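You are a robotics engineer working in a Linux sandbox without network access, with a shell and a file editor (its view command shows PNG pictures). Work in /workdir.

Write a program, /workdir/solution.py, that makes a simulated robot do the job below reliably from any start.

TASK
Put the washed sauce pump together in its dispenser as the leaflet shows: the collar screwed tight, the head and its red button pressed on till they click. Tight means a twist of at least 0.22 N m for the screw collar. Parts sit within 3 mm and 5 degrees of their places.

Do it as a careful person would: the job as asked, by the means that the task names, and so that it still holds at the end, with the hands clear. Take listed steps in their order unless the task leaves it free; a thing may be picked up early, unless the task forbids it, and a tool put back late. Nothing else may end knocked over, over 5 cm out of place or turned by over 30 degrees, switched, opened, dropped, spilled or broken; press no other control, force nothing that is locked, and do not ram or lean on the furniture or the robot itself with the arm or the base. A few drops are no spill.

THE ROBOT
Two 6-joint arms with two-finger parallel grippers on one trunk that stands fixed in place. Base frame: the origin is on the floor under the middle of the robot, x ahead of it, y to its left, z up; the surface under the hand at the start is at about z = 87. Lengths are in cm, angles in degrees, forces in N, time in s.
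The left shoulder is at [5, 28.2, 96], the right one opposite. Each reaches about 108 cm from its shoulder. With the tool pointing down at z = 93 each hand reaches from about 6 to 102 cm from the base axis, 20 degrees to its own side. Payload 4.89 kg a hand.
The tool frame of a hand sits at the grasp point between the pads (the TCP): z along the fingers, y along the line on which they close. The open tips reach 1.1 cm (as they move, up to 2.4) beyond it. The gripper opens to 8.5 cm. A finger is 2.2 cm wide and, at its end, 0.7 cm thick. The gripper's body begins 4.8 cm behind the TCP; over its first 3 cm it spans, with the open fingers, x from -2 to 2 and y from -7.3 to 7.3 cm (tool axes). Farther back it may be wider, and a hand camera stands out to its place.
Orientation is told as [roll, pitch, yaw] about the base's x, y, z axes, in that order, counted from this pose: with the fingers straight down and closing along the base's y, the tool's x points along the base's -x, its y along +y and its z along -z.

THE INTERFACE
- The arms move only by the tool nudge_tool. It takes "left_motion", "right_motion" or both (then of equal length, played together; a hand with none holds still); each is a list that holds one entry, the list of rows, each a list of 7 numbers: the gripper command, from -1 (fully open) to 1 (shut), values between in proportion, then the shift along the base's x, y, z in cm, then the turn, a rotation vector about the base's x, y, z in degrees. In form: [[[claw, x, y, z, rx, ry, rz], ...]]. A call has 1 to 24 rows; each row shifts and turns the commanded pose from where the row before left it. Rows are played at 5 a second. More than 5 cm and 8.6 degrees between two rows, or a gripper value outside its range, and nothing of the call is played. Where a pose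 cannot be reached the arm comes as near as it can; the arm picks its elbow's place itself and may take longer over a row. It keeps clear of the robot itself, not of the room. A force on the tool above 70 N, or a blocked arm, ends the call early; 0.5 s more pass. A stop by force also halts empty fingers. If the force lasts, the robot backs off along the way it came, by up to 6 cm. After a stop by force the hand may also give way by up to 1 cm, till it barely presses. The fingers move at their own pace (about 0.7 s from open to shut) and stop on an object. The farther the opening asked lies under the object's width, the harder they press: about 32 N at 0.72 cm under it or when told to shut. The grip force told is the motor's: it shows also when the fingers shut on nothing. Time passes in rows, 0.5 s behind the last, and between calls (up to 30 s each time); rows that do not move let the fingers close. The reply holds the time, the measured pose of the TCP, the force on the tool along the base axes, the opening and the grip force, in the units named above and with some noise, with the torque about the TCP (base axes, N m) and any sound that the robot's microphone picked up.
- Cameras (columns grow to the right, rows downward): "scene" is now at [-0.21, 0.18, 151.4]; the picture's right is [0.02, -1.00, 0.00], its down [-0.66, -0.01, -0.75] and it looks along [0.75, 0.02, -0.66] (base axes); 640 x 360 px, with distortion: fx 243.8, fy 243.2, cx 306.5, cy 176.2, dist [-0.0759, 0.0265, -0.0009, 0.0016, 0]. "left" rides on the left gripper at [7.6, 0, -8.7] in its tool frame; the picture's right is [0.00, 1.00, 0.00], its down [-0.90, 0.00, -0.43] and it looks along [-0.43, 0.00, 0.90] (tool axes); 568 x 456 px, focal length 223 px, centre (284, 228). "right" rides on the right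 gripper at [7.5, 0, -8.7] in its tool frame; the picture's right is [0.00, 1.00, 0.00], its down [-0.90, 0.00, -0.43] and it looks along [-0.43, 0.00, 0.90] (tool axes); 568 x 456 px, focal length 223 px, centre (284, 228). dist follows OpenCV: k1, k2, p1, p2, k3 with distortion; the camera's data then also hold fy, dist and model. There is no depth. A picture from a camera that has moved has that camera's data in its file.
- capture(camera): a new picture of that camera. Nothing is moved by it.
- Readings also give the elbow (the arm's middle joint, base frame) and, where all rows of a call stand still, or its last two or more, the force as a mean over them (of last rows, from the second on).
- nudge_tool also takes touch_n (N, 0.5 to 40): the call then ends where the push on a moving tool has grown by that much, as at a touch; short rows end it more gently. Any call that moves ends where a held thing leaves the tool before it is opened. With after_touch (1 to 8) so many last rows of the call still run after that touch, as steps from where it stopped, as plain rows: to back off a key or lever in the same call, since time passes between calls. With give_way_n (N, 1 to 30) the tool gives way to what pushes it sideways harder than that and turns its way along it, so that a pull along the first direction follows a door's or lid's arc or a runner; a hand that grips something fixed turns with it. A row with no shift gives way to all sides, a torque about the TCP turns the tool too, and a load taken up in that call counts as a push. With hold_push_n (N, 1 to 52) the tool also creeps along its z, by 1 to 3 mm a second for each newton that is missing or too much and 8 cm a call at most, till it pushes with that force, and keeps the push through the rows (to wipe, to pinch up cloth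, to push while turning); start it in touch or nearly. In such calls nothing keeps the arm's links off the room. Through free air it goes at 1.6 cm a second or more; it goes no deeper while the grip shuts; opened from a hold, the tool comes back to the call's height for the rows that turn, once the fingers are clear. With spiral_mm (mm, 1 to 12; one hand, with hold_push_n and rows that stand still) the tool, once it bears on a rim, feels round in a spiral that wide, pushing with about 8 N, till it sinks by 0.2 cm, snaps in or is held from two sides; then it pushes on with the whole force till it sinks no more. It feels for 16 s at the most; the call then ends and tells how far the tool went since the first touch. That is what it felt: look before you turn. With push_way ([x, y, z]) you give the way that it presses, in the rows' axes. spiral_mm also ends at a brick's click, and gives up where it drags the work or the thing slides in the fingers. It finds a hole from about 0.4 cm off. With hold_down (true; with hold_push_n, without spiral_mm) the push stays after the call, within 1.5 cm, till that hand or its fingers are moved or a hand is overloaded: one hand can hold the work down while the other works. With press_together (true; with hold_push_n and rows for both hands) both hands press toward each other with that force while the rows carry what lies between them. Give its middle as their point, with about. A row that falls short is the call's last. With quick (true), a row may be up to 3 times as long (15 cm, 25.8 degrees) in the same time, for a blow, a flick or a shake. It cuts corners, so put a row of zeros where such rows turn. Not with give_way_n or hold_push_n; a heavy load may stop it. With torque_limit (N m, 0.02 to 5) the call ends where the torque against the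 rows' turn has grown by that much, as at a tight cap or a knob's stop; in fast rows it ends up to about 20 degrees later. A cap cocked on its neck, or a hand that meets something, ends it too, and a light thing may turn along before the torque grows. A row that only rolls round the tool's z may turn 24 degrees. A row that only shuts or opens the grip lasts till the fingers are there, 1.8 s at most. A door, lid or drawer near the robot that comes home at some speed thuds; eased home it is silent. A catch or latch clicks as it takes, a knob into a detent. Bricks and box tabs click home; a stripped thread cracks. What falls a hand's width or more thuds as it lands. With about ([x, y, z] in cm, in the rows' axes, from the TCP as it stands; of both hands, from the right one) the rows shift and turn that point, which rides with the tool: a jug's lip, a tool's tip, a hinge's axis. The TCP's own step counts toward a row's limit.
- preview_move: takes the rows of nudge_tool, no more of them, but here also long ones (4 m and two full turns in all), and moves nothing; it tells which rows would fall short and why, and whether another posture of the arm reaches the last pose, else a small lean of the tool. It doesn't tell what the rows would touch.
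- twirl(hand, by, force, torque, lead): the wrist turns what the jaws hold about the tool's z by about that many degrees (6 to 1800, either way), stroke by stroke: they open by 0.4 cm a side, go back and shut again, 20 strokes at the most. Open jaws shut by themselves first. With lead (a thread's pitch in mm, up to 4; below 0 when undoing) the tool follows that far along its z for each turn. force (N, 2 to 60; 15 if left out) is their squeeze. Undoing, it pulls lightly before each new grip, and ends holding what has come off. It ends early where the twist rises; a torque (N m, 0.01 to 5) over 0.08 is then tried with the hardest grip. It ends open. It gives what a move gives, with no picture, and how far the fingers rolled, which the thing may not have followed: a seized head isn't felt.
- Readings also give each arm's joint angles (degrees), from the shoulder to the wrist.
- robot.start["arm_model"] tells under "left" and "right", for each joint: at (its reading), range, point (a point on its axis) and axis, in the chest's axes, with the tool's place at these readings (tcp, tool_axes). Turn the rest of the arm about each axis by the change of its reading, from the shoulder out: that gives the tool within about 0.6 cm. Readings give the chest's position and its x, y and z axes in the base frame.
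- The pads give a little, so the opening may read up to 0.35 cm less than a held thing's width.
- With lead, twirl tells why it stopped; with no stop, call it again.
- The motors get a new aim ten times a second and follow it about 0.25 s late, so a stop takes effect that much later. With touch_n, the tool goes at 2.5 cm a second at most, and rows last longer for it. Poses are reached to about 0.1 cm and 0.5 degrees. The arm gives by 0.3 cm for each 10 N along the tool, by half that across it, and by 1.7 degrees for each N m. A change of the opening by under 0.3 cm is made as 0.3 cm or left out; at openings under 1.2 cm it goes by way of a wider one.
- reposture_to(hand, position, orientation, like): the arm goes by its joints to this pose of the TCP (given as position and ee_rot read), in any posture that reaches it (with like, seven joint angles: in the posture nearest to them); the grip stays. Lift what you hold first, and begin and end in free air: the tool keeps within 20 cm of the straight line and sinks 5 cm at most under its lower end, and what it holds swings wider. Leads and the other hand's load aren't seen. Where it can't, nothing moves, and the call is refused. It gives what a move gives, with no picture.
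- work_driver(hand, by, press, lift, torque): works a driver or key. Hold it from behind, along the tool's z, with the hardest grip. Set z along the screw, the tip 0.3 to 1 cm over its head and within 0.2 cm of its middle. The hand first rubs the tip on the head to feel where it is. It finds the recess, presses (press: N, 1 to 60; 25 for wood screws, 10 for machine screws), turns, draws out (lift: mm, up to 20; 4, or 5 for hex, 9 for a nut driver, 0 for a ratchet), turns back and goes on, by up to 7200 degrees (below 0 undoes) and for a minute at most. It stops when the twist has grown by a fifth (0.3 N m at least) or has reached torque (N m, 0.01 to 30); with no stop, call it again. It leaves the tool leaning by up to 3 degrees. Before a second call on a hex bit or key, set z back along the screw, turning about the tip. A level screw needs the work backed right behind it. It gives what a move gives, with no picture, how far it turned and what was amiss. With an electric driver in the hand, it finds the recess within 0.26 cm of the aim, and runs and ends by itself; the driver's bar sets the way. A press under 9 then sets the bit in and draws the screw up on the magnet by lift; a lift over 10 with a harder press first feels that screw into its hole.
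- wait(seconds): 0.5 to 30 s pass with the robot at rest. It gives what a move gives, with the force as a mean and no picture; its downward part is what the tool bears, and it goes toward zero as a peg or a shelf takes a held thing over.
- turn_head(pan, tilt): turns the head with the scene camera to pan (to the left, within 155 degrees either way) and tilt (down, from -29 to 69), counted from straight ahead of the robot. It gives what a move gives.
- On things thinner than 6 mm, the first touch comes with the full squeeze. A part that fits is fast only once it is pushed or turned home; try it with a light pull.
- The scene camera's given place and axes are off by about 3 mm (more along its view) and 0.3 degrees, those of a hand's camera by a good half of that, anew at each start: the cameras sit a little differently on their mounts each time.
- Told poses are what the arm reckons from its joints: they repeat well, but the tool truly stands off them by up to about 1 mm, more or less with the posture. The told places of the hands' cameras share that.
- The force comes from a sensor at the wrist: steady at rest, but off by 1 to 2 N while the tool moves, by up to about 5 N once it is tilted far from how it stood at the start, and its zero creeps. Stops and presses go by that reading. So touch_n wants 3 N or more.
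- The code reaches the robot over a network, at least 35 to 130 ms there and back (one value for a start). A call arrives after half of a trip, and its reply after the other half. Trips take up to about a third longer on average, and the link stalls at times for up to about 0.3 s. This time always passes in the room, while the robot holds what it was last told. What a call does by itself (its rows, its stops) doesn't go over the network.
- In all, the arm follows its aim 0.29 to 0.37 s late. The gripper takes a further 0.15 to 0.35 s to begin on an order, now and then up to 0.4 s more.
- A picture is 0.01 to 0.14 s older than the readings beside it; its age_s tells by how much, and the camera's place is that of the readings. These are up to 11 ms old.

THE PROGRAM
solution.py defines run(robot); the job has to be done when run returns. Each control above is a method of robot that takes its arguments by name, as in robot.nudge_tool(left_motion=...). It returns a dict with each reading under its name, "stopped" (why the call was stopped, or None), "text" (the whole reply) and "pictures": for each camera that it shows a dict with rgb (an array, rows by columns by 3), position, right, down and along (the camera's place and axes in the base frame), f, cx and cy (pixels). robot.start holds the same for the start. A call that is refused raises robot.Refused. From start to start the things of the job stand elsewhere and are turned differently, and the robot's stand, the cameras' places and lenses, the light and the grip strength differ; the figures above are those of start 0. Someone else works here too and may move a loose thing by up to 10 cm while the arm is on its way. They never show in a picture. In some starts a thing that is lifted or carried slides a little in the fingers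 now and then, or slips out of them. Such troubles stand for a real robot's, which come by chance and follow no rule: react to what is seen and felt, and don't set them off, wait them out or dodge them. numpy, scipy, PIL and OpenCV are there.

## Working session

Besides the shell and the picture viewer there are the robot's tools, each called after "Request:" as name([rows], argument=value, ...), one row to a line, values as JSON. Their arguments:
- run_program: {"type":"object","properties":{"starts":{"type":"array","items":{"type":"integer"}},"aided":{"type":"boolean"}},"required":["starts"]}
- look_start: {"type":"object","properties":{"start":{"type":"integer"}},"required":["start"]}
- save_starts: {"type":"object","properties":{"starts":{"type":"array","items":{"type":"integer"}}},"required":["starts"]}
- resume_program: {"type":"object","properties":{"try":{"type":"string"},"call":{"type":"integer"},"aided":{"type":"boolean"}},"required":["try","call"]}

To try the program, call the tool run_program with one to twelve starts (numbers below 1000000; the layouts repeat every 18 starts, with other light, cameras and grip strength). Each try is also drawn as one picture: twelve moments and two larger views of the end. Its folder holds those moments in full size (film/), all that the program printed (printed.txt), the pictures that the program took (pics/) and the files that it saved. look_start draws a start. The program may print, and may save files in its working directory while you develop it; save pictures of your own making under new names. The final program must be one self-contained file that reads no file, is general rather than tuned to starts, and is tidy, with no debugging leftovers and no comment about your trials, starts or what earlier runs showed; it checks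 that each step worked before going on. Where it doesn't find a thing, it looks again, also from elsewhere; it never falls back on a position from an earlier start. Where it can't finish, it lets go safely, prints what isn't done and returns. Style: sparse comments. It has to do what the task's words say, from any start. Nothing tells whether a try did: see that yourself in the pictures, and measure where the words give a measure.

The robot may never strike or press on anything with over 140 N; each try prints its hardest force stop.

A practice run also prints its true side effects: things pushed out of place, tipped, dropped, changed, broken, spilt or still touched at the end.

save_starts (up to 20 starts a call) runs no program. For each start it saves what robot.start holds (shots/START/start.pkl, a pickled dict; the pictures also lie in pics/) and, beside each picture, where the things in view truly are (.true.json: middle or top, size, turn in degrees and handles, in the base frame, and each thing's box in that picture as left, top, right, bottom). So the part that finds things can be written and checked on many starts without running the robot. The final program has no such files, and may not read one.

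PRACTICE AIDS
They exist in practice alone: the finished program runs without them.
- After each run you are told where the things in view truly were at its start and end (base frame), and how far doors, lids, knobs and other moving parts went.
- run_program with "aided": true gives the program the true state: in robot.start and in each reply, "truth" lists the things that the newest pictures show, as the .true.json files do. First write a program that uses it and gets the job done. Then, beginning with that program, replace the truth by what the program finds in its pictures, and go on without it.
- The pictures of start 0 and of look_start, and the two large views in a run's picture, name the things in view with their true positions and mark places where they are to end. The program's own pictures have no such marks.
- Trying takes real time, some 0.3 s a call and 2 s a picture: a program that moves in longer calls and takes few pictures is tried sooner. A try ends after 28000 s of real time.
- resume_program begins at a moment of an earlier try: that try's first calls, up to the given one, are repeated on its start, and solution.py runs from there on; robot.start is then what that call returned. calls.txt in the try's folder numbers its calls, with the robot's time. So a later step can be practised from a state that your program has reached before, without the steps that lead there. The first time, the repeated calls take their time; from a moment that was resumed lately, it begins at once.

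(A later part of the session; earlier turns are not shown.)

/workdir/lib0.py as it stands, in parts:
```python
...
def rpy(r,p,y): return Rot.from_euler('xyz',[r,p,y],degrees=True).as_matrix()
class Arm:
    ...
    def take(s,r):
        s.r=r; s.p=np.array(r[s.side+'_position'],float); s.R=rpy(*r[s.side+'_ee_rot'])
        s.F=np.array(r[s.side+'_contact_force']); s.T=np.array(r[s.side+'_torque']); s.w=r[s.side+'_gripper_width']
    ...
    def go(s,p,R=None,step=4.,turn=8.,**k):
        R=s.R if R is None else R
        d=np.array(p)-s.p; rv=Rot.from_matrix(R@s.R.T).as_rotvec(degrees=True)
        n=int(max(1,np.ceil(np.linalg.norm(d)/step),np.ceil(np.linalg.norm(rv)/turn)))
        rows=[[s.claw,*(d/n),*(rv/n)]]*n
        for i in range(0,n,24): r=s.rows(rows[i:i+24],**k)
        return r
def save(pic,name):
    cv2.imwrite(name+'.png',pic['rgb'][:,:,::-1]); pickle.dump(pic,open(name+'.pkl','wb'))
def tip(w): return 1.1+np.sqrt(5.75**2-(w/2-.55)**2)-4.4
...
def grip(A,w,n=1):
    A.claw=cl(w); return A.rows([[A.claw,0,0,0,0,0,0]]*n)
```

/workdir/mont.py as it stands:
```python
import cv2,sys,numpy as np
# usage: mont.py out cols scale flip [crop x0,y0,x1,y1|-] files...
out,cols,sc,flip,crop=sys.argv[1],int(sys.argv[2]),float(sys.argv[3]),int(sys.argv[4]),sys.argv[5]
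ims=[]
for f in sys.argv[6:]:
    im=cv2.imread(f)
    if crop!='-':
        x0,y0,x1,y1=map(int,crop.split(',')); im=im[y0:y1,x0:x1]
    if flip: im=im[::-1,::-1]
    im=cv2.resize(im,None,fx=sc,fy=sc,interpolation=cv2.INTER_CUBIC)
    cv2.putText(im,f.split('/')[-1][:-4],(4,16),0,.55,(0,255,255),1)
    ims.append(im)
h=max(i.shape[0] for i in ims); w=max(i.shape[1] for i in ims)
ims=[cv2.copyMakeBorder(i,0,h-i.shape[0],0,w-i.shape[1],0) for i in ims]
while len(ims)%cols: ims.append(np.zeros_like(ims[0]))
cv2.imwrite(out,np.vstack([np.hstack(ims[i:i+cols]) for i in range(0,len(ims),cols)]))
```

View /workdir/v/a.png

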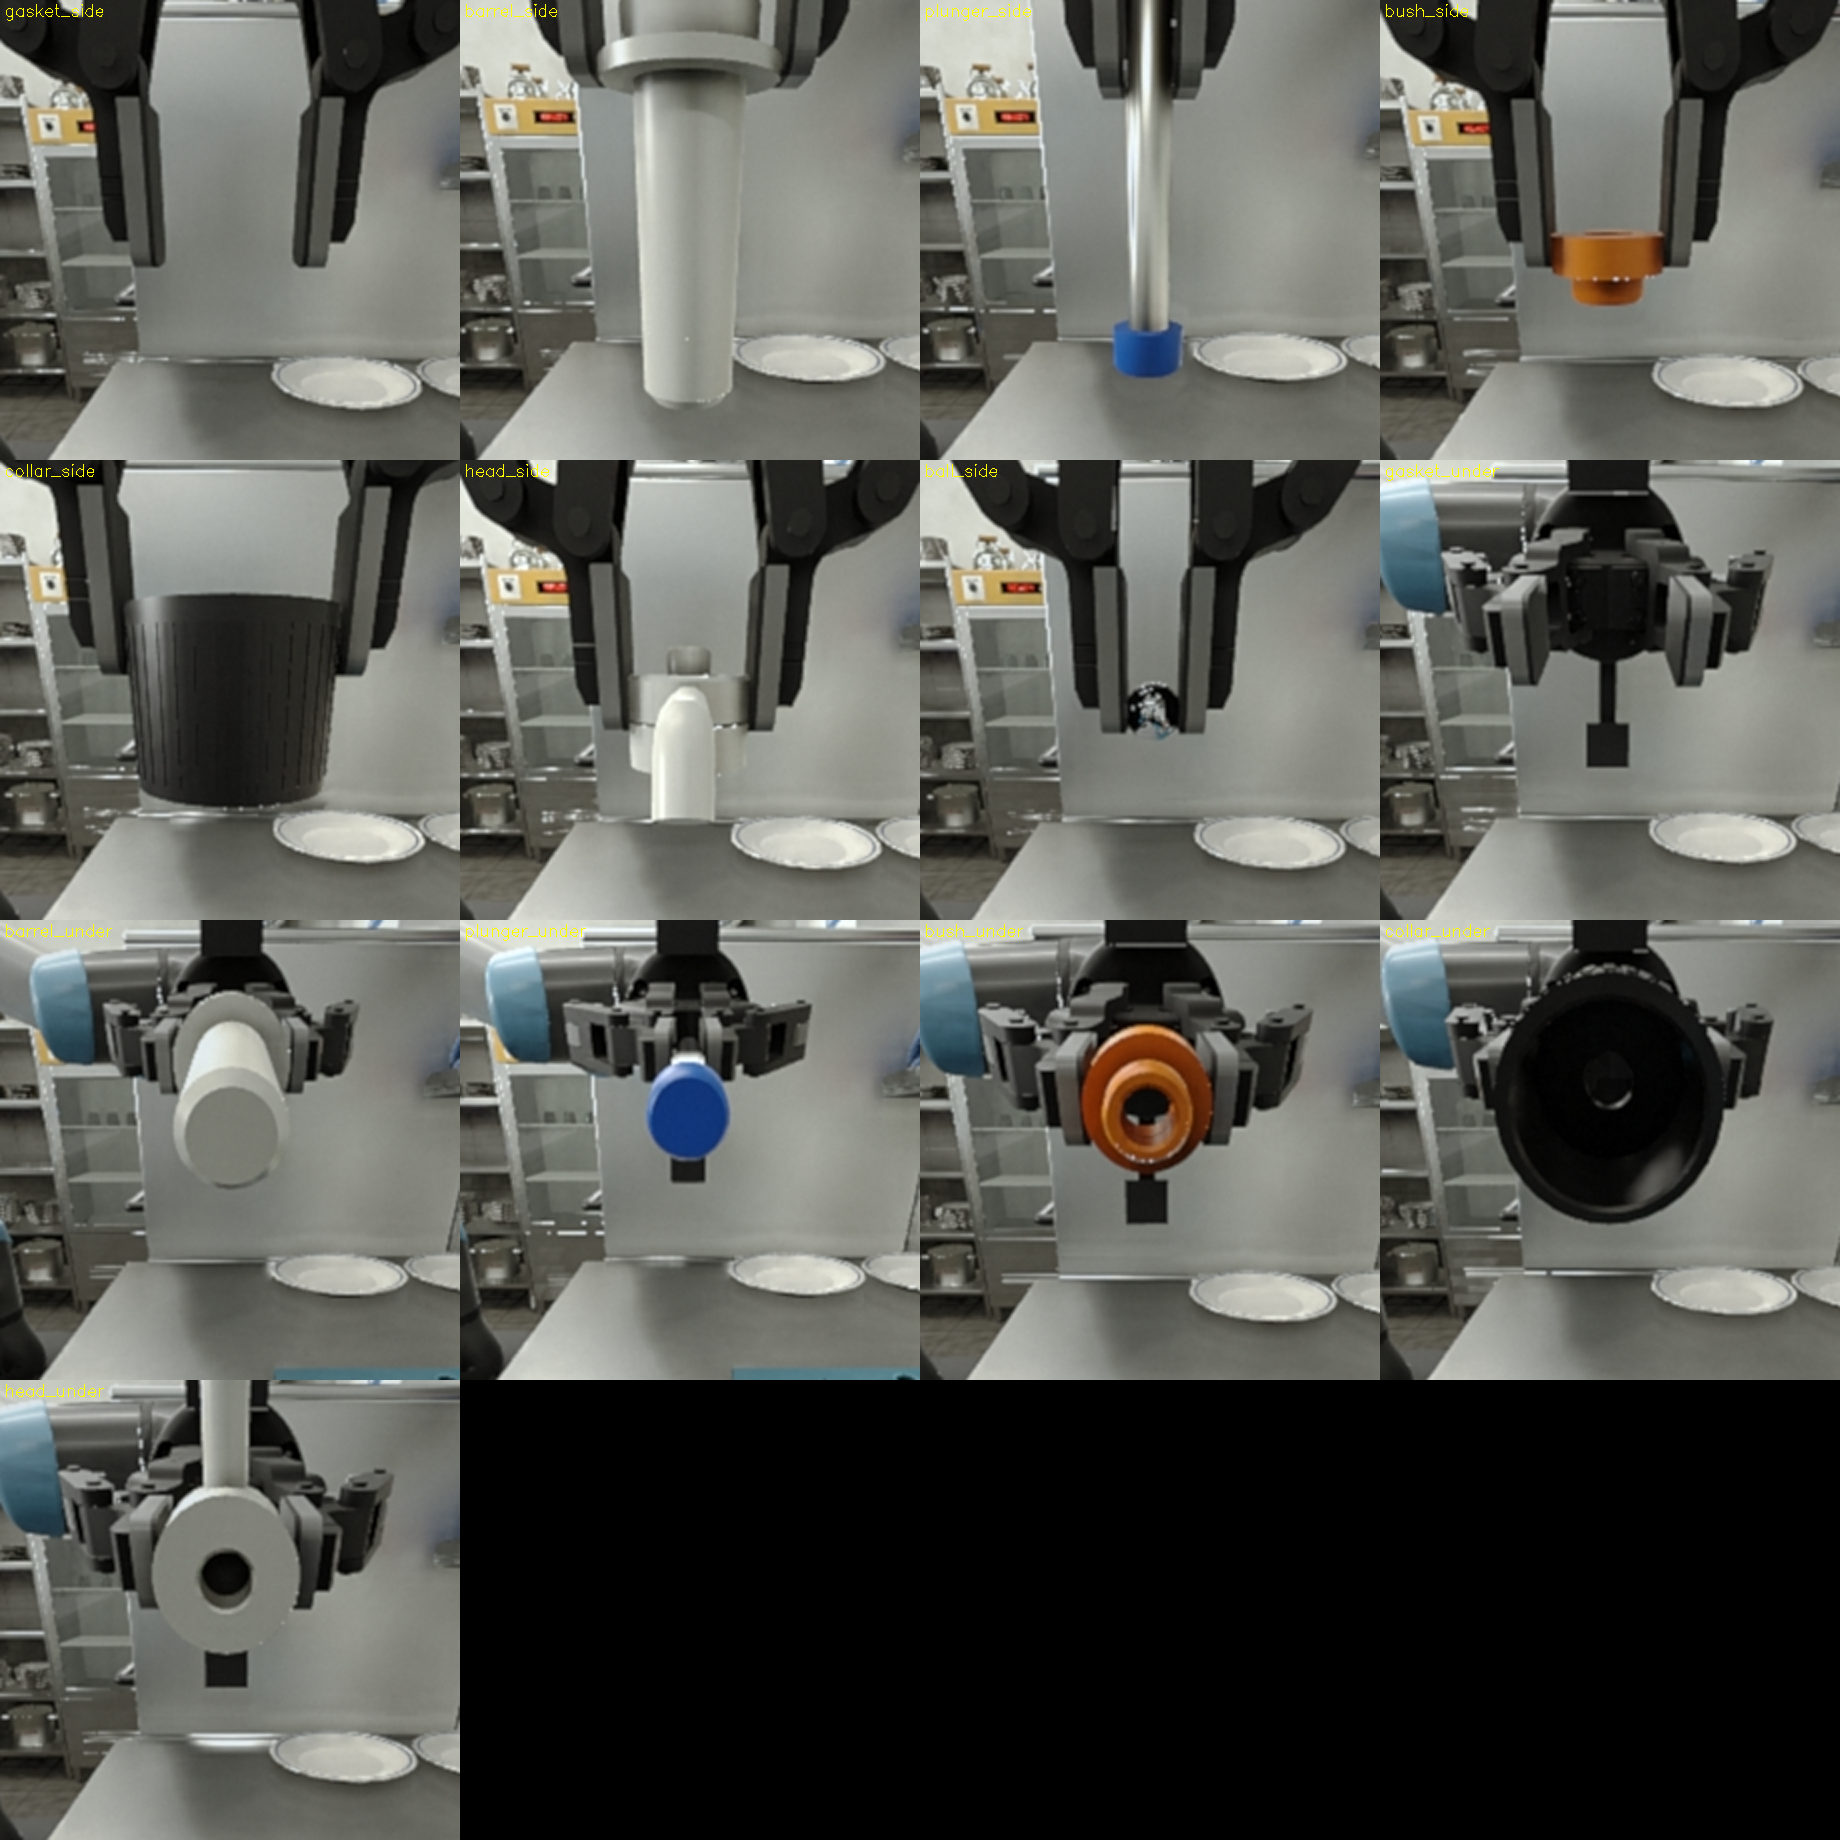

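View /workdir/v/b.png

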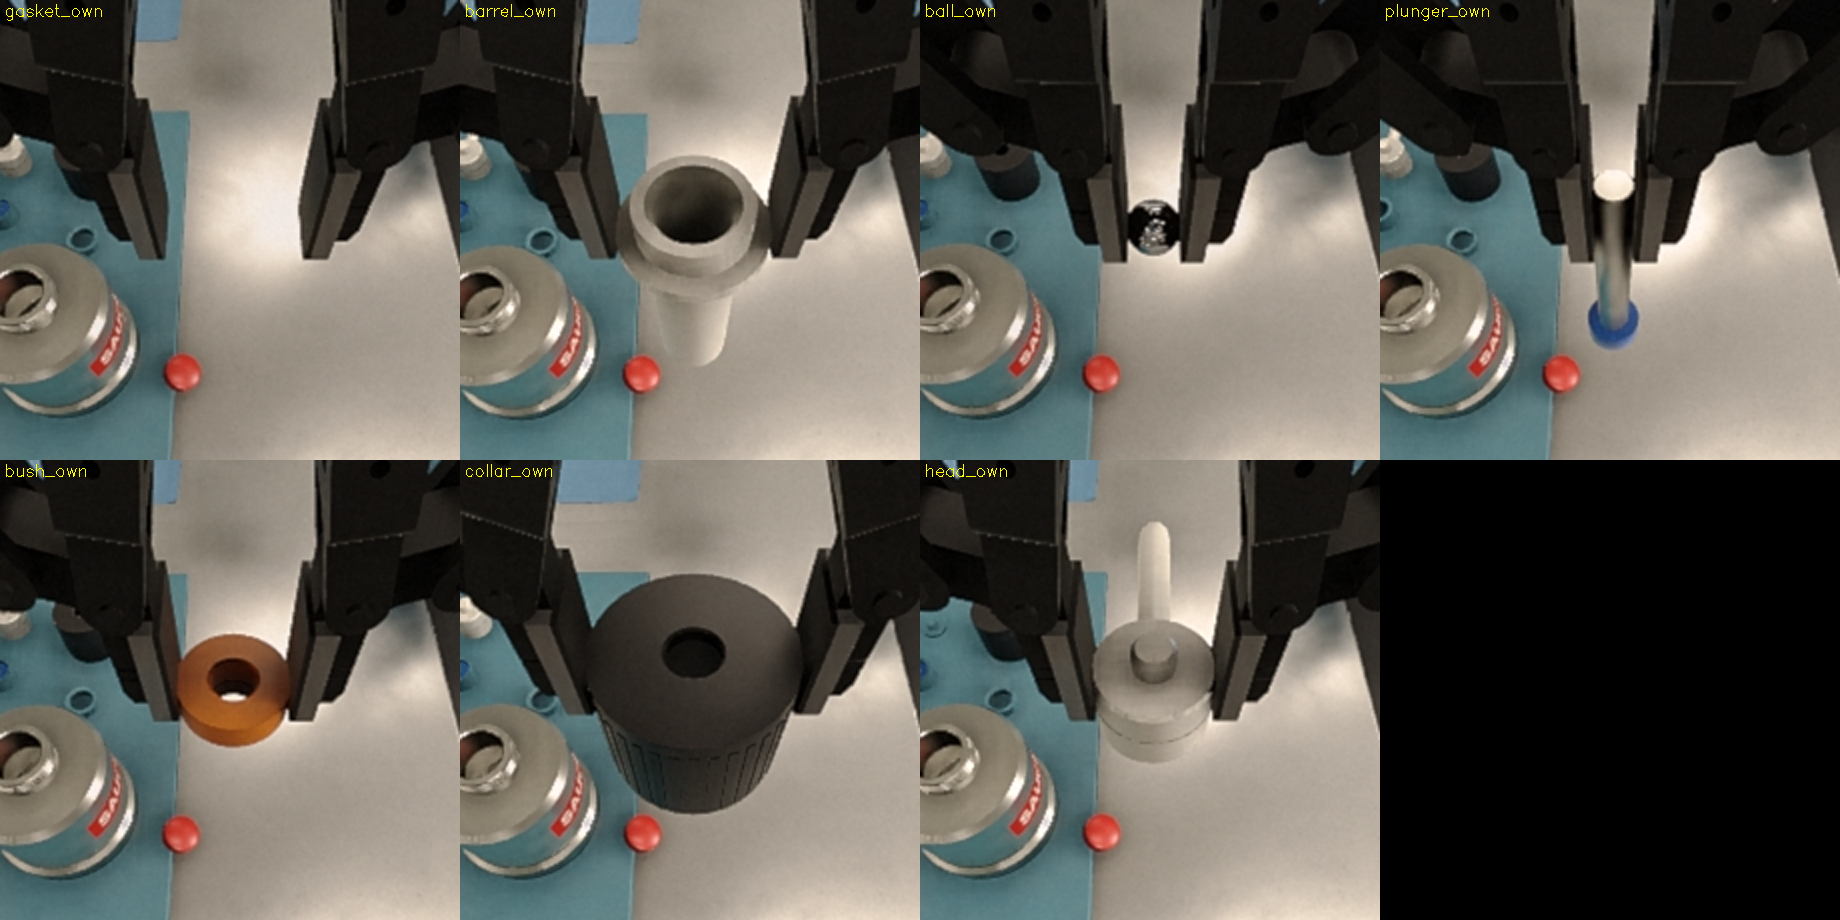

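```bash
cd /workdir; cat > rect.py <<'E'
import numpy as np,cv2,pickle,sys
def proj(pic,P):
    d=np.asarray(P,float)-pic['position']
    z=d@pic['along']; return np.stack([pic['cx']+pic['f']*(d@pic['right'])/z,pic['cy']+pic['f']*(d@pic['down'])/z],-1)
def rect(pic,o,u,v,ur,vr,s=80,grid=True):
    a=np.arange(ur[0],ur[1],1/s); b=np.arange(vr[1],vr[0],-1/s)
    P=np.array(o)+a[None,:,None]*np.array(u)+b[:,None,None]*np.array(v)
    q=proj(pic,P).astype(np.float32)-0.5
    im=cv2.remap(np.ascontiguousarray(pic['rgb'][:,:,::-1]),q[...,0],q[...,1],cv2.INTER_CUBIC)
    if grid:
        g=im.copy()
        for x in np.arange(np.ceil(ur[0]*2)/2,ur[1],.5):
            X=int(round((x-ur[0])*s)); cv2.line(g,(X,0),(X,im.shape[0]),(0,255,255) if x%1==0 else (255,255,0),1)
            if x%1==0: cv2.putText(im,'%g'%x,(X+2,12),0,.45,(0,0,255),1)
        for y in np.arange(np.ceil(vr[0]*2)/2,vr[1],.5):
            Y=int(round((vr[1]-y)*s)); cv2.line(g,(0,Y),(im.shape[1],Y),(0,255,255) if y%1==0 else (255,255,0),1)
            if y%1==0: cv2.putText(im,'%g'%y,(2,Y-2),0,.45,(0,0,255),1)
        im=cv2.addWeighted(im,.75,g,.25,0)
    return im
def side(pic,c,r,z,s=80):
    d=np.array([c[0],c[1],0])-pic['position']; d[2]=0; d/=np.linalg.norm(d); u=np.cross(d,[0,0,1])
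    return rect(pic,[c[0],c[1],0],u,[0,0,1],(-r,r),z,s)
def top(pic,c,r,s=80): return rect(pic,c,[0,-1,0],[1,0,0],(-r,r),(-r,r),s)
def L(f): return pickle.load(open(f+'.pkl','rb'))
def cat(ims,cols=9):
    rows=[]
    for i in range(0,len(ims),cols):
        r=ims[i:i+cols]; h=max(i.shape[0] for i in r)
        rows.append(np.hstack([cv2.copyMakeBorder(i,0,h-i.shape[0],0,4,0) for i in r]))
    w=max(r.shape[1] for r in rows)
    return np.vstack([cv2.copyMakeBorder(i,0,4,0,w-i.shape[1],0) for i in rows])
E
python3 -c "
from rect import *
R='runs/005_start1/'
cv2.imwrite('v/a.png',cat([side(L(R+'s5'),[56.5,15.5],3.5,(86,91)),side(L(R+'s5'),[65,15.5],3,(87,99),70),side(L(R+'s4'),[56,-.5],6.5,(86,100),60),top(L(R+'s0'),[56.5,15.5,89.1],3),top(L(R+'s1'),[65,15.5,97.6],3),top(L(R+'s3'),[56,-.5,99],3.5)],3))
"
```

```text
(no output)
```

View /workdir/v/a.png

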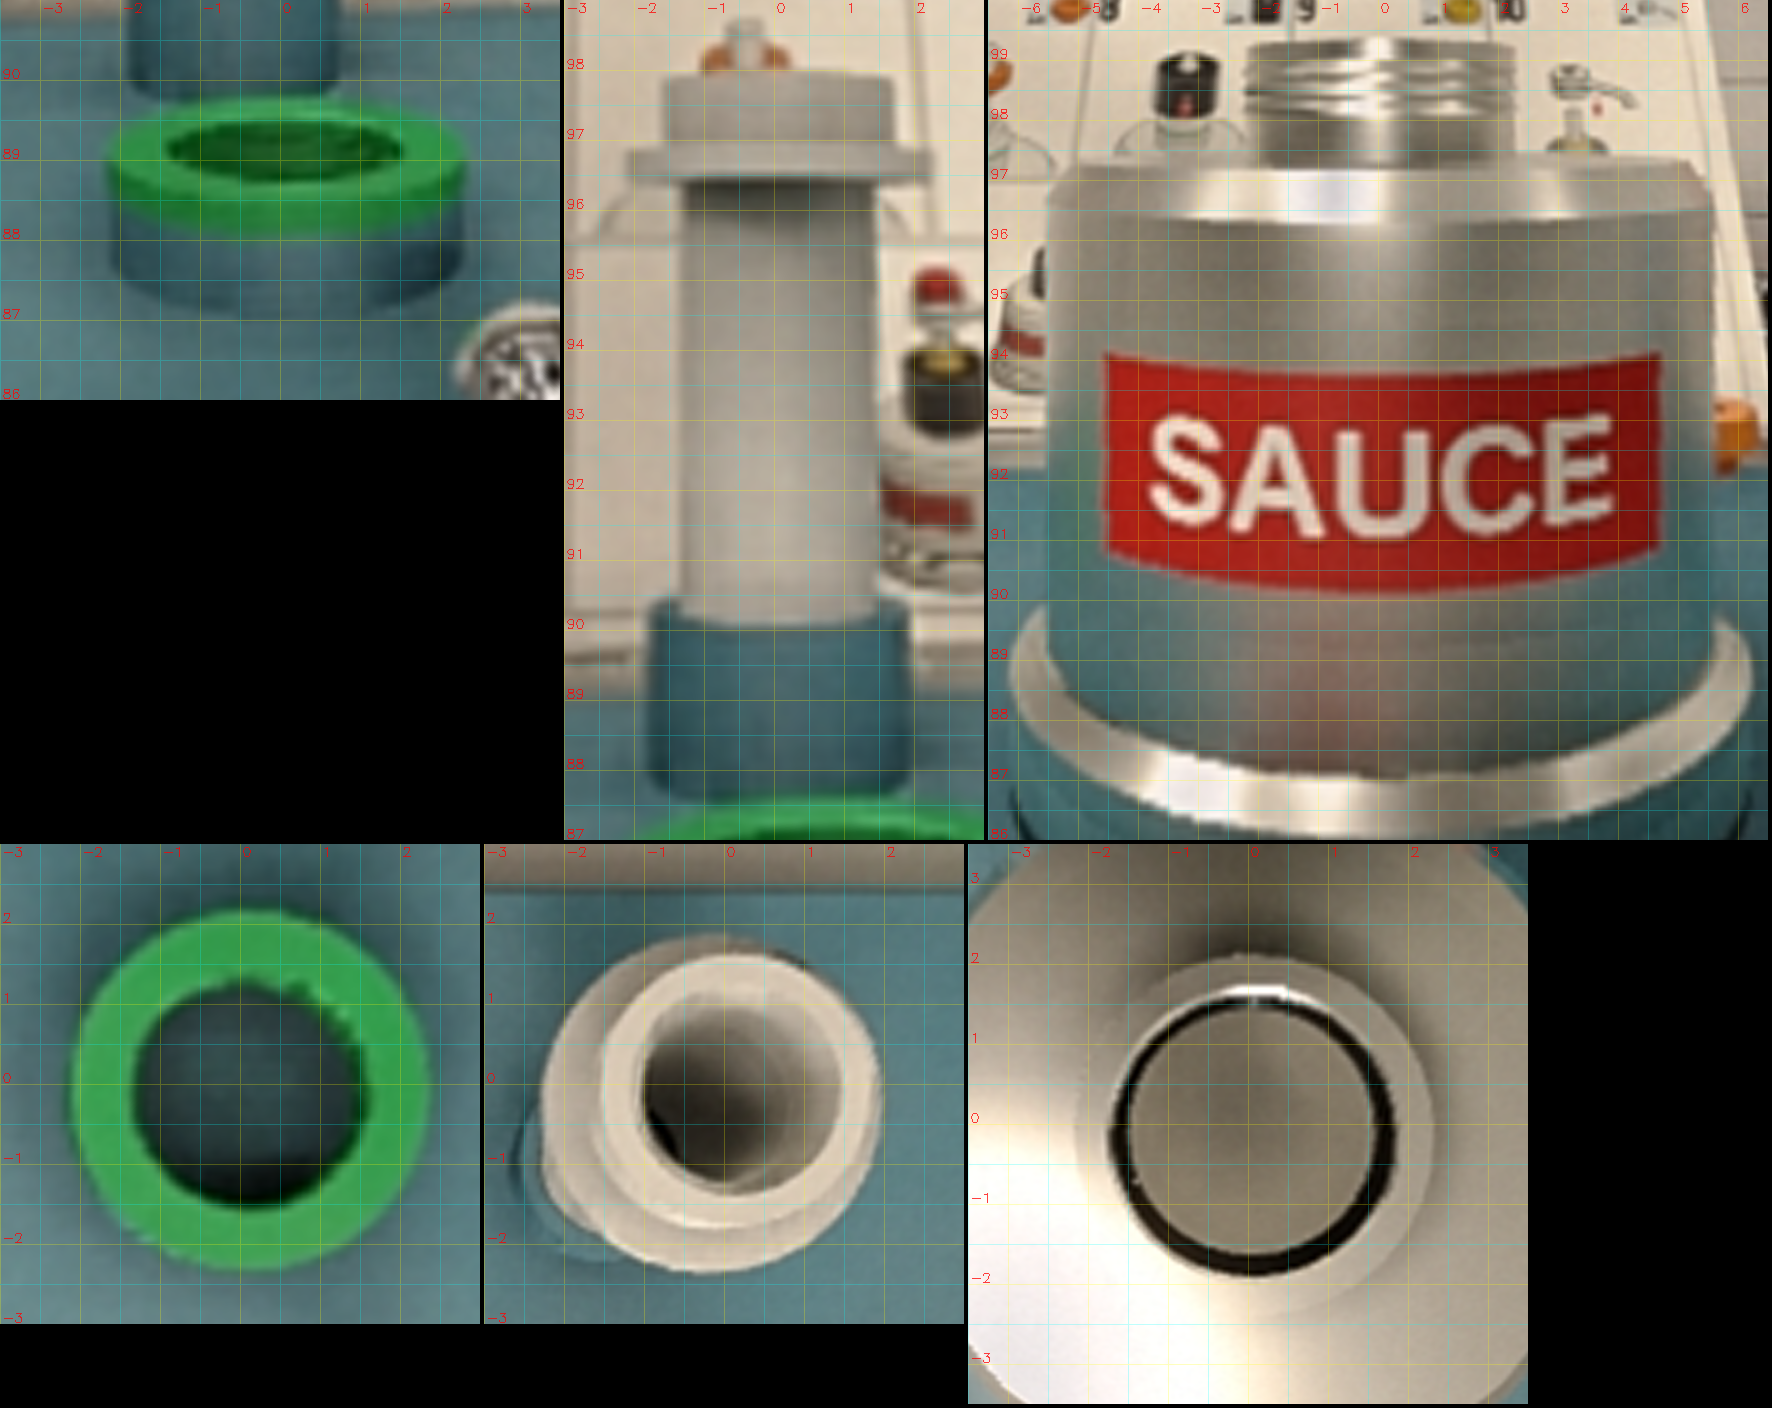

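```bash
cd /workdir; cat > lib1.py <<'E'
def truth(robot,A=None):
    r=robot.capture(camera='scene' if A is None else A.side)
    for t in r['truth']: TT[t['name']]=t
    return r
TT={}
def st(A,tag,r=None):
    r=r or A.r
    extra=[l for l in r['text'].split('\n') if not any(l.startswith(k) for k in('time_s','left_','right_','chest','head pan','left joints','right joints'))]
    print('%-14s t=%.0f p=%s rot=%s w=%.2f g=%.0f F=%s T=%s %s'%(tag,r['time_s'],A.p,r[A.side+'_ee_rot'],A.w,r[A.side+'_gripper_force'],A.F,A.T,' | '.join(e[:110] for e in extra)))
def show(robot,A,n,name):
    r=truth(robot,A); save(r['pictures'][A.side],name)
    t=[t for t in r['truth'] if t['name']==n]
    print('   truth',n,[(x['centre'],x['yaw'],x['tilt']) for x in t])
def exact(A,p,R=None,**k):
    A.go(p,R,**k); r=A.robot.wait(seconds=.5); A.take(r); A.go(p,R)
E
cat lib0.py lib1.py > solution.py; cat >> solution.py <<'E'
def run(robot):
    L=Arm(robot,'left'); R=Arm(robot,'right')
    for t in robot.start['truth']: TT[t['name']]=t
    d=np.array(TT['sauce dispenser']['centre'])
    r=robot.capture(camera='left'); print(r.keys())
    R.go([45,-35,120])
    L.go([50,20,110]); st(L,'a')
    for i in range(3): L.take(robot.wait(seconds=.5)); st(L,'w')
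    def step(A,n,dia,zt,zplace,yaw=0,sq=.5,c=None,rel=True):
        c=np.array(TT[n]['centre']) if c is None else c
        s=n.split()[1]
        grip(A,dia+1.4); z=zt+tip(dia)
        A.go([A.p[0],A.p[1],114]); A.go([c[0],c[1],114],rpy(0,0,yaw)); A.go([c[0],c[1],z+2]); exact(A,[c[0],c[1],z],rpy(0,0,yaw),step=.5)
        grip(A,dia-sq); st(A,s+' grip')
        A.go([c[0],c[1],z+3],step=.5); A.go([c[0],c[1],114]); st(A,s+' up'); show(robot,A,n,s+'_up')
        zp=zplace+tip(dia)
        A.go([d[0],d[1],114]); return zp
    def put(A,n,dia,zp,h,f=4):
        s=n.split()[1]
        exact(A,[d[0],d[1],zp+h]); show(robot,A,n,s+'_hover')
        A.go([d[0],d[1],zp-.3],step=.3,touch_n=f); st(A,s+' down'); print('   expect',zp); show(robot,A,n,s+'_down')
        grip(A,dia+1.2); A.go([d[0],d[1],zp+4],step=1); A.go([d[0]+3,d[1],112]); show(robot,A,n,s+'_done')
    zp=step(L,'neck gasket',4.4,88.78,99.08,sq=.3); put(L,'neck gasket',4.4,zp,1.2)
    zp=step(L,'pump barrel',3.3,96.7,99.9); put(L,'pump barrel',3.3,zp,9.3)
    zp=step(L,'valve ball',1.6,88.2,100.9); put(L,'valve ball',1.6,zp,1.5)
    zp=step(L,'return spring',2.1,90.9,101); put(L,'return spring',2.1,zp,3.8)
    L.go([45,35,120])
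    zp=step(R,'pump plunger',1.2,95,104.2); put(R,'pump plunger',1.2,zp,4.8)
E
```

```text
(no output)
```

Request:
run_program(starts=[9], aided=true)

```text
start 9: the program ran to its end; ended at 147 s after 118 calls; force stops 0; side effects: none; picture: runs/007_start9/film.png
truly, at the start (base frame, cm): neck gasket middle [56.5, 20.5, 88.7], turned -90.0 degrees; pump barrel middle [65.0, 20.5, 92.7], turned -90.0 degrees; valve ball middle [61.0, 29.7, 88.6], turned -9.0 degrees; return spring middle [69.7, 17.8, 90.0], turned 6.0 degrees; pump plunger middle [65.0, -9.5, 92.5], turned -90.0 degrees; guide bush middle [69.8, 2.0, 88.7], turned -91.0 degrees; portion ring middle [62.5, -29.2, 87.6], turned -136.0 degrees; screw collar middle [58.2, -16.1, 90.1], turned -161.0 degrees; pump head middle [47.9, -10.9, 89.3], turned 84.0 degrees; push button middle [48.9, 17.1, 88.5], turned 158.0 degrees; sauce dispenser middle [56.0, 4.5, 93.4], turned -90.0 degrees; striped glass cloth middle [86.6, 44.8, 120.9], its own corners [[96.2, 48.3, 118.6], [91.8, 34.4, 119.2], [91.7, 35.2, 121.6], [73.7, 55.9, 122.2]], 25% lying open; sanitiser spray trigger middle [76.8, -28.7, 109.5], turned to -0.0 degrees (shut 0.0, open 20.0); sauce pump parts board middle [59.0, 4.5, 88.6], turned -90.0 degrees; sauce pump leaflet middle [84.5, 14.7, 100.3], turned -87.0 degrees
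truly, at the end (base frame, cm): neck gasket middle [56.5, 20.6, 88.7], turned -90.0 degrees; pump barrel middle [56.0, 4.5, 95.5], turned -91.0 degrees; return spring middle [56.0, 4.5, 95.1], turned 23.0 degrees; pump plunger middle [56.0, 4.5, 102.1], turned -90.0 degrees; guide bush middle [69.8, 2.0, 88.7], turned -91.0 degrees; portion ring middle [62.5, -29.2, 87.6], turned -136.0 degrees; screw collar middle [58.2, -16.1, 90.1], turned -161.0 degrees; pump head middle [47.9, -10.9, 89.3], turned 84.0 degrees; push button middle [48.9, 17.1, 88.5], turned 158.0 degrees; sauce dispenser middle [56.0, 4.5, 93.4], turned -90.0 degrees; sauce pump parts board middle [59.0, 4.5, 88.6], turned -90.0 degrees; sauce pump leaflet middle [84.5, 14.7, 100.3], turned -87.0 degrees; sanitiser spray trigger middle [76.8, -28.7, 109.5], turned to -0.0 degrees (shut 0.0, open 20.0); steel scourer middle [85.0, -12.5, 89.1]; striped glass cloth middle [86.6, 44.8, 120.9], its own corners [[96.2, 48.3, 118.6], [91.8, 34.4, 119.2], [91.7, 35.2, 121.6], [73.7, 55.9, 122.2]], 25% lying open; sanitiser spray middle [80.0, -30.5, 100.5], turned -30.0 degrees
truly, parts that move: sanitiser spray trigger turns from 0 (shut) to 20 (open) degrees: -0 at the start, -0 to -0 on the way, -0 at the end; detergent pump head slides from 0 (shut) to 18 (open) mm: -0 at the start, -0 to -0 on the way, -0 at the end
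    t=42 p=[64.94 20.51 98.99] rot=[-0.3, -0.2, 0.1] w=3.26 g=25 F=[ 0.4 -0.1  0.5] T=[0.01 0.06 0.01] 
barrel up      t=45 p=[ 65.06  20.48 113.99] rot=[-0.3, -0.1, 0.1] w=3.26 g=24 F=[0.1 0.1 0.1] T=[-0.02  0.01 -0.01] 
   truth pump barrel [([65.1, 20.5, 107.7], -90.0, 0)]
   truth pump barrel [([56.1, 4.6, 105.3], -90.0, 0)]
barrel down    t=58 p=[ 56.04   4.44 101.95] rot=[-0.3, -0.2, 0.1] w=3.26 g=25 F=[ 0.  -0.1  0.5] T=[ 0.02 -0.01  0.01] 
   expect 102.24380191006028
   truth pump barrel [([56.1, 4.5, 95.7], -90.0, 0)]
   truth pump barrel [([56.1, 4.5, 95.5], -90.0, 0)]
ball grip      t=73 p=[61.01 29.68 90.65] rot=[0.1, 0.3, -0.4] w=1.60 g=23 F=[-0.1  0.   0.9] T=[ 0.   -0.01  0.01] 
ball up        t=77 p=[ 60.98  29.72 114.05] rot=[0.1, 0.3, -0.4] w=1.60 g=23 F=[-0.5 -0.2 -0.1] T=[ 0.03 -0.09  0.  ] 
   truth valve ball [([61.0, 29.7, 112.0], -9.0, 1)]
   truth valve ball [([56.0, 4.6, 102.7], -9.0, 1)]
ball down      t=84 p=[ 56.     4.53 103.07] rot=[0.1, 0.3, -0.4] w=1.60 g=22 F=[-0.2  0.3  0.5] T=[-0.04 -0.04  0.01] 
   expect 103.34456264653804
   truth valve ball [([56.0, 4.6, 101.0], -9.0, 1)]
   truth valve ball [([56.1, 4.4, 91.8], -15.0, 39)]
spring grip    t=99 p=[69.72 17.86 93.33] rot=[0.0, 0.4, 0.0] w=2.08 g=25 F=[-0.3  0.1  0.7] T=[-0.01 -0.06  0.01] 
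spring up      t=103 p=[ 69.75  17.82 114.01] rot=[0.0, 0.4, 0.0] w=2.08 g=25 F=[-0.4 -0.4  0. ] T=[ 0.05 -0.05 -0.02] 
   truth return spring [([69.7, 17.8, 110.8], 6.0, 0)]
   truth return spring [([55.9, 4.5, 103.9], 6.0, 0)]
spring down    t=111 p=[ 55.98   4.48 103.15] rot=[0.1, 0.2, 0.0] w=2.08 g=25 F=[-0.4 -0.3  1. ] T=[ 0.06 -0.06  0.01] 
   expect 103.4282196186948
   truth return spring [([56.0, 4.5, 99.8], 6.0, 0)]
   truth return spring [([56.0, 4.5, 95.1], 23.0, 0)]
plunger grip   t=130 p=[65.   -9.46 97.39] rot=[0.0, -0.1, 0.0] w=1.22 g=22 F=[-0.2 -0.3  0.5] T=[ 0.06 -0.03  0.  ] 
plunger up     t=134 p=[ 64.98  -9.48 114.01] rot=[0.0, -0.1, 0.0] w=1.22 g=23 F=[ 0.  -0.5 -0.3] T=[0.08 0.   0.01] 
   truth pump plunger [([64.9, -9.5, 109.1], -90.0, 0)]
   truth pump plunger [([55.9, 4.5, 106.6], -90.0, 0)]
plunger down   t=143 p=[ 56.06   4.51 106.97] rot=[0.0, -0.1, 0.0] w=1.22 g=22 F=[-0.2 -0.4  1.2] T=[ 0.11 -0.02  0.  ] stopped in row 18 (right hand): the force on the tool changed by as much as was asked; the commanded pose now 
   expect 106.64978260458602
   truth pump plunger [([56.0, 4.5, 102.1], -90.0, 0)]
   truth pump plunger [([56.0, 4.5, 102.1], -90.0, 0)]
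```

```bash
cd /workdir; R=runs/007_start9; head -16 $R/printed.txt | cut -c1-250; python3 mont.py v/b.png 4 2 1 170,130,400,360 $R/{gasket_up,gasket_down,barrel_hover,barrel_done,ball_done,spring_hover,spring_done,plunger_done}.png
```

```text
dict_keys(['stopped', 'text', 'taken', 'truth', 'pictures'])
a              t=3 p=[ 49.99  19.96 110.02] rot=[0.0, -0.2, 0.1] w=8.51 g=0 F=[-0.2  0.   0.4] T=[ 0.   -0.02  0.01] 
w              t=4 p=[ 50.01  20.   110.04] rot=[-0.1, -0.1, 0.1] w=8.51 g=0 F=[ 0.1 -0.2  0.4] T=[0.03 0.02 0.  ] 
w              t=5 p=[ 50.01  20.   110.03] rot=[-0.1, -0.1, 0.1] w=8.51 g=0 F=[0.2 0.  0.8] T=[0.01 0.03 0.01] 
w              t=6 p=[ 50.01  20.   110.04] rot=[-0.1, -0.1, 0.1] w=8.51 g=0 F=[0.  0.  0.6] T=[0.   0.   0.01] 
gasket grip    t=17 p=[56.5  20.53 90.96] rot=[0.5, 0.3, -0.4] w=4.16 g=1 F=[-1.  -0.2  3.6] T=[-0.08  0.01 -0.01] 
gasket up      t=21 p=[ 56.47  20.49 114.  ] rot=[0.4, 0.2, -0.4] w=4.13 g=0 F=[ 0.1 -0.2 -0.2] T=[ 0.04  0.   -0.01] 
   truth neck gasket [([56.5, 20.6, 88.7], -90.0, 0)]
   truth neck gasket [([56.5, 20.6, 88.7], -90.0, 0)]
gasket down    t=28 p=[ 55.99   4.42 101.22] rot=[0.4, 0.3, -0.4] w=4.13 g=1 F=[-0.4 -0.4  1.3] T=[ 0.01 -0.04  0.01] stopped in row 5 (left hand): the force on the tool changed by as much as was asked; the commanded pose now li
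   expect 101.28817574156817
   truth neck gasket [([56.5, 20.6, 88.7], -90.0, 0)]
   truth neck gasket [([56.5, 20.6, 88.7], -90.0, 0)]
barrel grip    t=42 p=[64.94 20.51 98.99] rot=[-0.3, -0.2, 0.1] w=3.26 g=25 F=[ 0.4 -0.1  0.5] T=[0.01 0.06 0.01] 
barrel up      t=45 p=[ 65.06  20.48 113.99] rot=[-0.3, -0.1, 0.1] w=3.26 g=24 F=[0.1 0.1 0.1] T=[-0.02  0.01 -0.01] 
   truth pump barrel [([65.1, 20.5, 107.7], -90.0, 0)]
```

View /workdir/v/b.png

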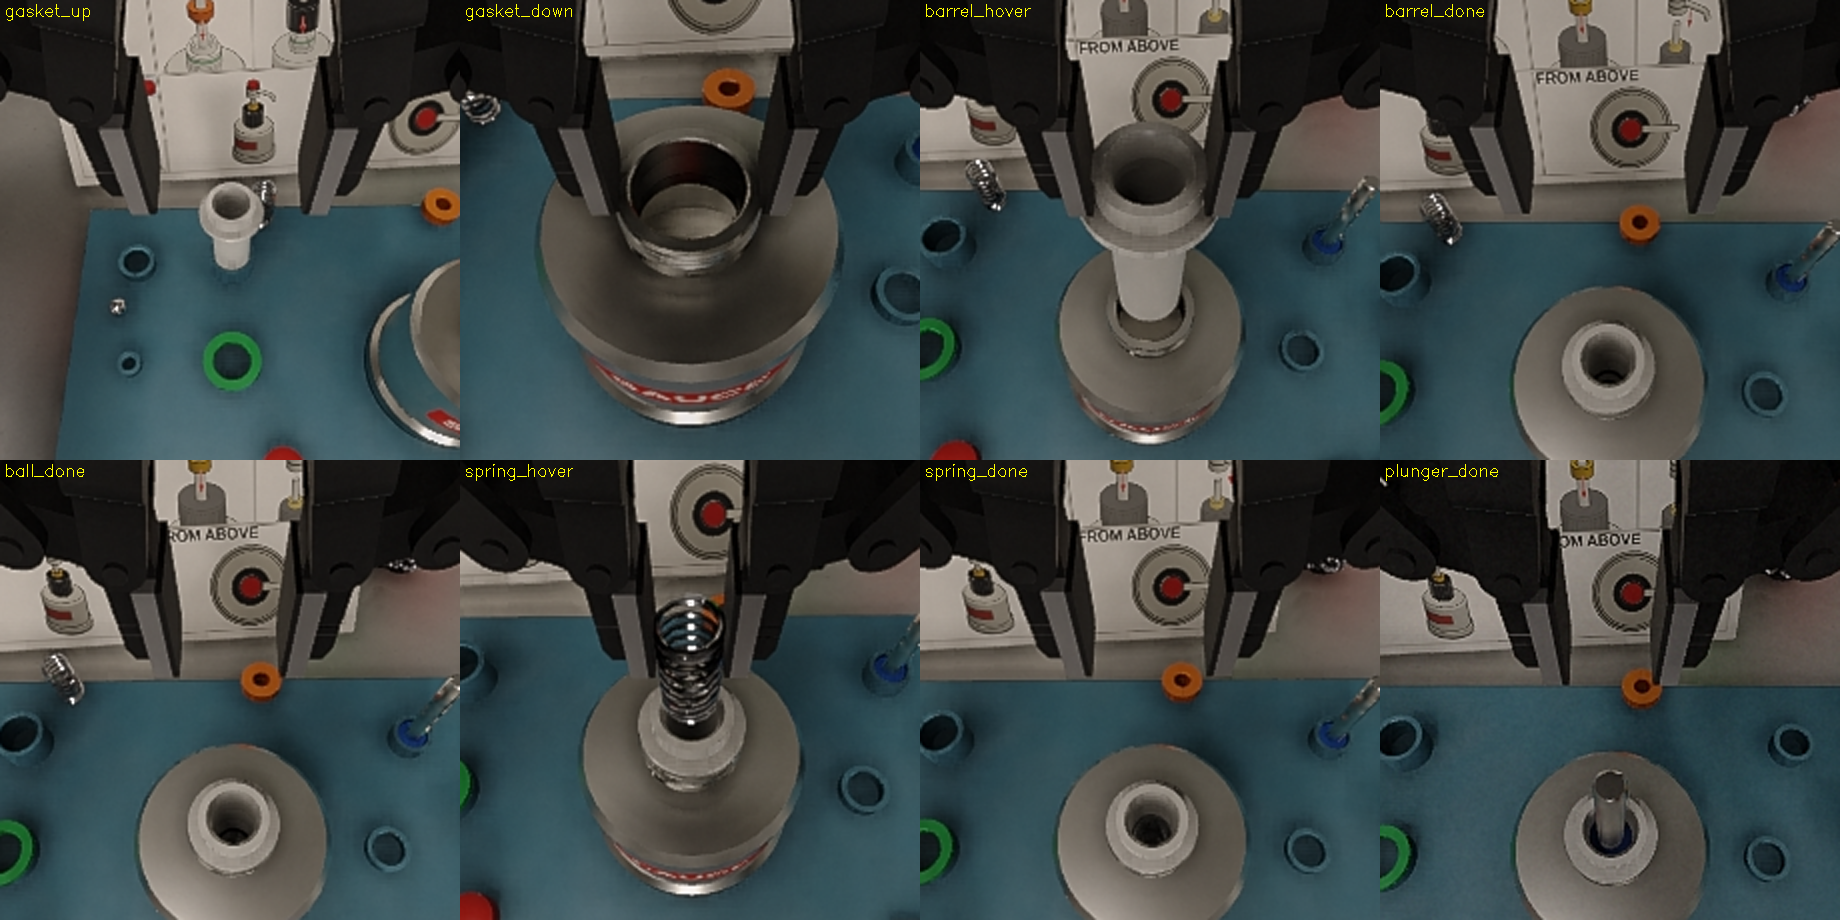

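```bash
cd /workdir; cat lib0.py lib1.py > solution.py; cat >> solution.py <<'E'
def run(robot):
    L=Arm(robot,'left'); R=Arm(robot,'right')
    for t in robot.start['truth']: TT[t['name']]=t
    c=np.array(TT['neck gasket']['centre']); n='neck gasket'
    R.go([35,-10,115],rpy(0,-30,0)); R.go([38,10,110],rpy(0,-45,0)); R.go([c[0]-10,c[1],100],rpy(0,-45,0)); R.go([c[0]-10,c[1],93],rpy(0,-45,0)); st(R,'obs')
    k=0
    for zt in (88.9,88.75,88.6):
        grip(L,5.6); L.go([c[0],c[1],100]); L.go([c[0],c[1],93]); exact(L,[c[0],c[1],zt+tip(4.4)],rpy(0,0,0),step=.5)
        for w in (4.7,4.35,4.0,3.6,3.0):
            grip(L,w); L.take(robot.wait(seconds=.5)); st(L,'%g %g'%(zt,w)); 
            if w in(4.35,3.6,3.0): show(robot,R,n,'g%d'%k); show(robot,L,n,'h%d'%k); k+=1
        L.go(L.p+[0,0,1.5],step=.2); st(L,'up'); show(robot,R,n,'g%d'%k); show(robot,L,n,'h%d'%k);k+=1
        L.go([c[0],c[1],zt+tip(4.4)],step=.2,touch_n=3); grip(L,5.6)
E
```

```text
(no output)
```

Request:
run_program(starts=[2], aided=true)

```text
start 2: the program ran to its end; ended at 89 s after 85 calls; force stops 0; side effects: none; picture: runs/008_start2/film.png
truly, at the start (base frame, cm): neck gasket middle [56.5, 5.5, 88.7], turned -90.0 degrees; pump barrel middle [65.0, 5.5, 92.7], turned -90.0 degrees; valve ball middle [69.7, 15.5, 88.6], turned -134.0 degrees; return spring middle [51.8, 14.0, 90.0], turned -130.0 degrees; pump plunger middle [65.0, -24.5, 92.5], turned -90.0 degrees; guide bush middle [68.5, -13.3, 88.7], turned 129.0 degrees; portion ring middle [72.4, -37.0, 87.6], turned 149.0 degrees; screw collar middle [58.1, -27.6, 90.1], turned -13.0 degrees; pump head middle [65.0, -33.7, 89.7], turned -90.0 degrees; push button middle [71.5, 0.3, 88.3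], turned -21.0 degrees; sauce dispenser middle [56.0, -10.5, 93.4], turned -90.0 degrees; sanitiser spray trigger middle [76.8, -43.7, 109.5], turned to -0.0 degrees (shut 0.0, open 20.0); striped glass cloth middle [86.6, 29.8, 120.9], its own corners [[96.2, 33.3, 118.6], [91.8, 19.4, 119.2], [91.7, 20.2, 121.6], [73.7, 40.9, 122.2]], 25% lying open; sauce pump parts board middle [59.0, -10.5, 88.6], turned -90.0 degrees; sauce pump leaflet middle [86.4, 0.9, 100.3], turned -94.0 degrees
truly, at the end (base frame, cm): neck gasket middle [56.5, 5.4, 88.7], turned -92.0 degrees; pump barrel middle [65.0, 5.5, 92.7], turned -90.0 degrees; valve ball middle [69.7, 15.5, 88.6], turned -134.0 degrees; return spring middle [51.8, 14.0, 90.0], turned -131.0 degrees; pump plunger middle [65.0, -24.5, 92.5], turned -90.0 degrees; guide bush middle [68.5, -13.3, 88.7], turned 129.0 degrees; portion ring middle [72.4, -37.0, 87.6], turned 149.0 degrees; screw collar middle [58.1, -27.6, 90.1], turned -13.0 degrees; pump head middle [65.0, -33.7, 89.7], turned -90.0 degrees; push button middle [71.6, 0.3, 88.3], turned -21.0 degrees; sauce dispenser middle [56.0, -10.5, 93.4], turned -90.0 degrees; sauce pump parts board middle [59.0, -10.5, 88.6], turned -90.0 degrees; sauce pump leaflet middle [86.4, 0.9, 100.3], turned -94.0 degrees; steel scourer middle [85.0, -27.5, 89.1]
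truly, parts that move: sanitiser spray trigger turns from 0 (shut) to 20 (open) degrees: -0 at the start, -0 to -0 on the way, -0 at the end
.0, 0)]
   truth neck gasket [([56.5, 5.4, 88.7], -90.0, 0)]
up             t=31 p=[56.52  5.51 92.58] rot=[0.0, 0.0, 0.0] w=3.01 g=0 F=[-0.1  0.5 -1. ] T=[-0.06 -0.02  0.01] 
   truth neck gasket [([56.5, 5.4, 88.7], -90.0, 0)]
   truth neck gasket [([56.5, 5.4, 88.7], -90.0, 0)]
88.75 4.7      t=44 p=[56.55  5.49 90.89] rot=[0.0, 0.0, 0.0] w=4.72 g=0 F=[-0.1  0.1 -0.4] T=[-0.01 -0.01  0.02] 
88.75 4.35     t=47 p=[56.55  5.49 90.89] rot=[0.0, 0.0, 0.0] w=4.41 g=0 F=[ 0.   0.  -0.6] T=[ 0.02 -0.01  0.01] 
   truth neck gasket [([56.5, 5.4, 88.7], -90.0, 0)]
   truth neck gasket [([56.5, 5.4, 88.7], -90.0, 0)]
88.75 4        t=49 p=[56.55  5.49 90.89] rot=[0.0, 0.0, 0.0] w=4.09 g=1 F=[-0.2  0.1 -0.9] T=[-0.01 -0.03  0.01] 
88.75 3.6      t=52 p=[56.55  5.49 90.91] rot=[0.0, 0.0, 0.0] w=3.57 g=1 F=[-0.6  0.1  0.2] T=[ 0.03 -0.05  0.02] 
   truth neck gasket [([56.5, 5.5, 88.7], -90.0, 0)]
   truth neck gasket [([56.5, 5.5, 88.7], -90.0, 0)]
88.75 3        t=55 p=[56.55  5.49 90.96] rot=[0.0, 0.0, 0.0] w=2.97 g=2 F=[-0.3 -0.3  1.6] T=[-0.03 -0.05  0.02] 
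   truth neck gasket [([56.5, 5.4, 88.7], -91.0, 0)]
   truth neck gasket [([56.5, 5.4, 88.7], -91.0, 0)]
up             t=58 p=[56.55  5.47 92.42] rot=[0.0, 0.0, 0.0] w=2.90 g=2 F=[-0.1  0.1 -1.1] T=[ 0.   -0.01 -0.01] 
   truth neck gasket [([56.5, 5.5, 90.1], -91.0, 0)]
   truth neck gasket [([56.5, 5.5, 90.1], -91.0, 0)]
88.6 4.7       t=71 p=[56.5   5.59 90.78] rot=[-0.5, 0.1, 0.0] w=4.72 g=0 F=[ 0.4  0.1 -0.5] T=[-0.02  0.05  0.02] 
88.6 4.35      t=74 p=[56.5   5.58 90.79] rot=[-0.5, 0.1, 0.0] w=4.38 g=1 F=[0.4 0.1 0.1] T=[-0.02  0.06  0.02] 
   truth neck gasket [([56.5, 5.5, 88.7], -92.0, 0)]
   truth neck gasket [([56.5, 5.5, 88.7], -92.0, 0)]
88.6 4         t=76 p=[56.5   5.6  90.85] rot=[-0.4, 0.1, 0.0] w=3.99 g=2 F=[0.3 1.1 2. ] T=[0.01 0.05 0.02] 
88.6 3.6       t=79 p=[56.47  5.52 90.91] rot=[0.0, 0.0, 0.0] w=3.64 g=2 F=[ 0.4 -0.3  2.8] T=[0.14 0.05 0.02] 
   truth neck gasket [([56.5, 5.5, 88.7], -91.0, 0)]
   truth neck gasket [([56.5, 5.5, 88.7], -91.0, 0)]
88.6 3         t=82 p=[56.43  5.47 90.97] rot=[-0.4, 0.0, 0.0] w=3.08 g=1 F=[-0.2 -0.8  3.8] T=[0.05 0.08 0.03] 
   truth neck gasket [([56.4, 5.4, 88.7], -91.0, 0)]
   truth neck gasket [([56.4, 5.4, 88.7], -91.0, 0)]
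up             t=85 p=[56.43  5.59 92.28] rot=[-0.4, 0.0, 0.0] w=3.08 g=2 F=[ 0.2  0.3 -1.1] T=[-0.02  0.03 -0.02] 
   truth neck gasket [([56.4, 5.5, 90.0], -92.0, 0)]
   truth neck gasket [([56.4, 5.5, 90.0], -92.0, 0)]
```

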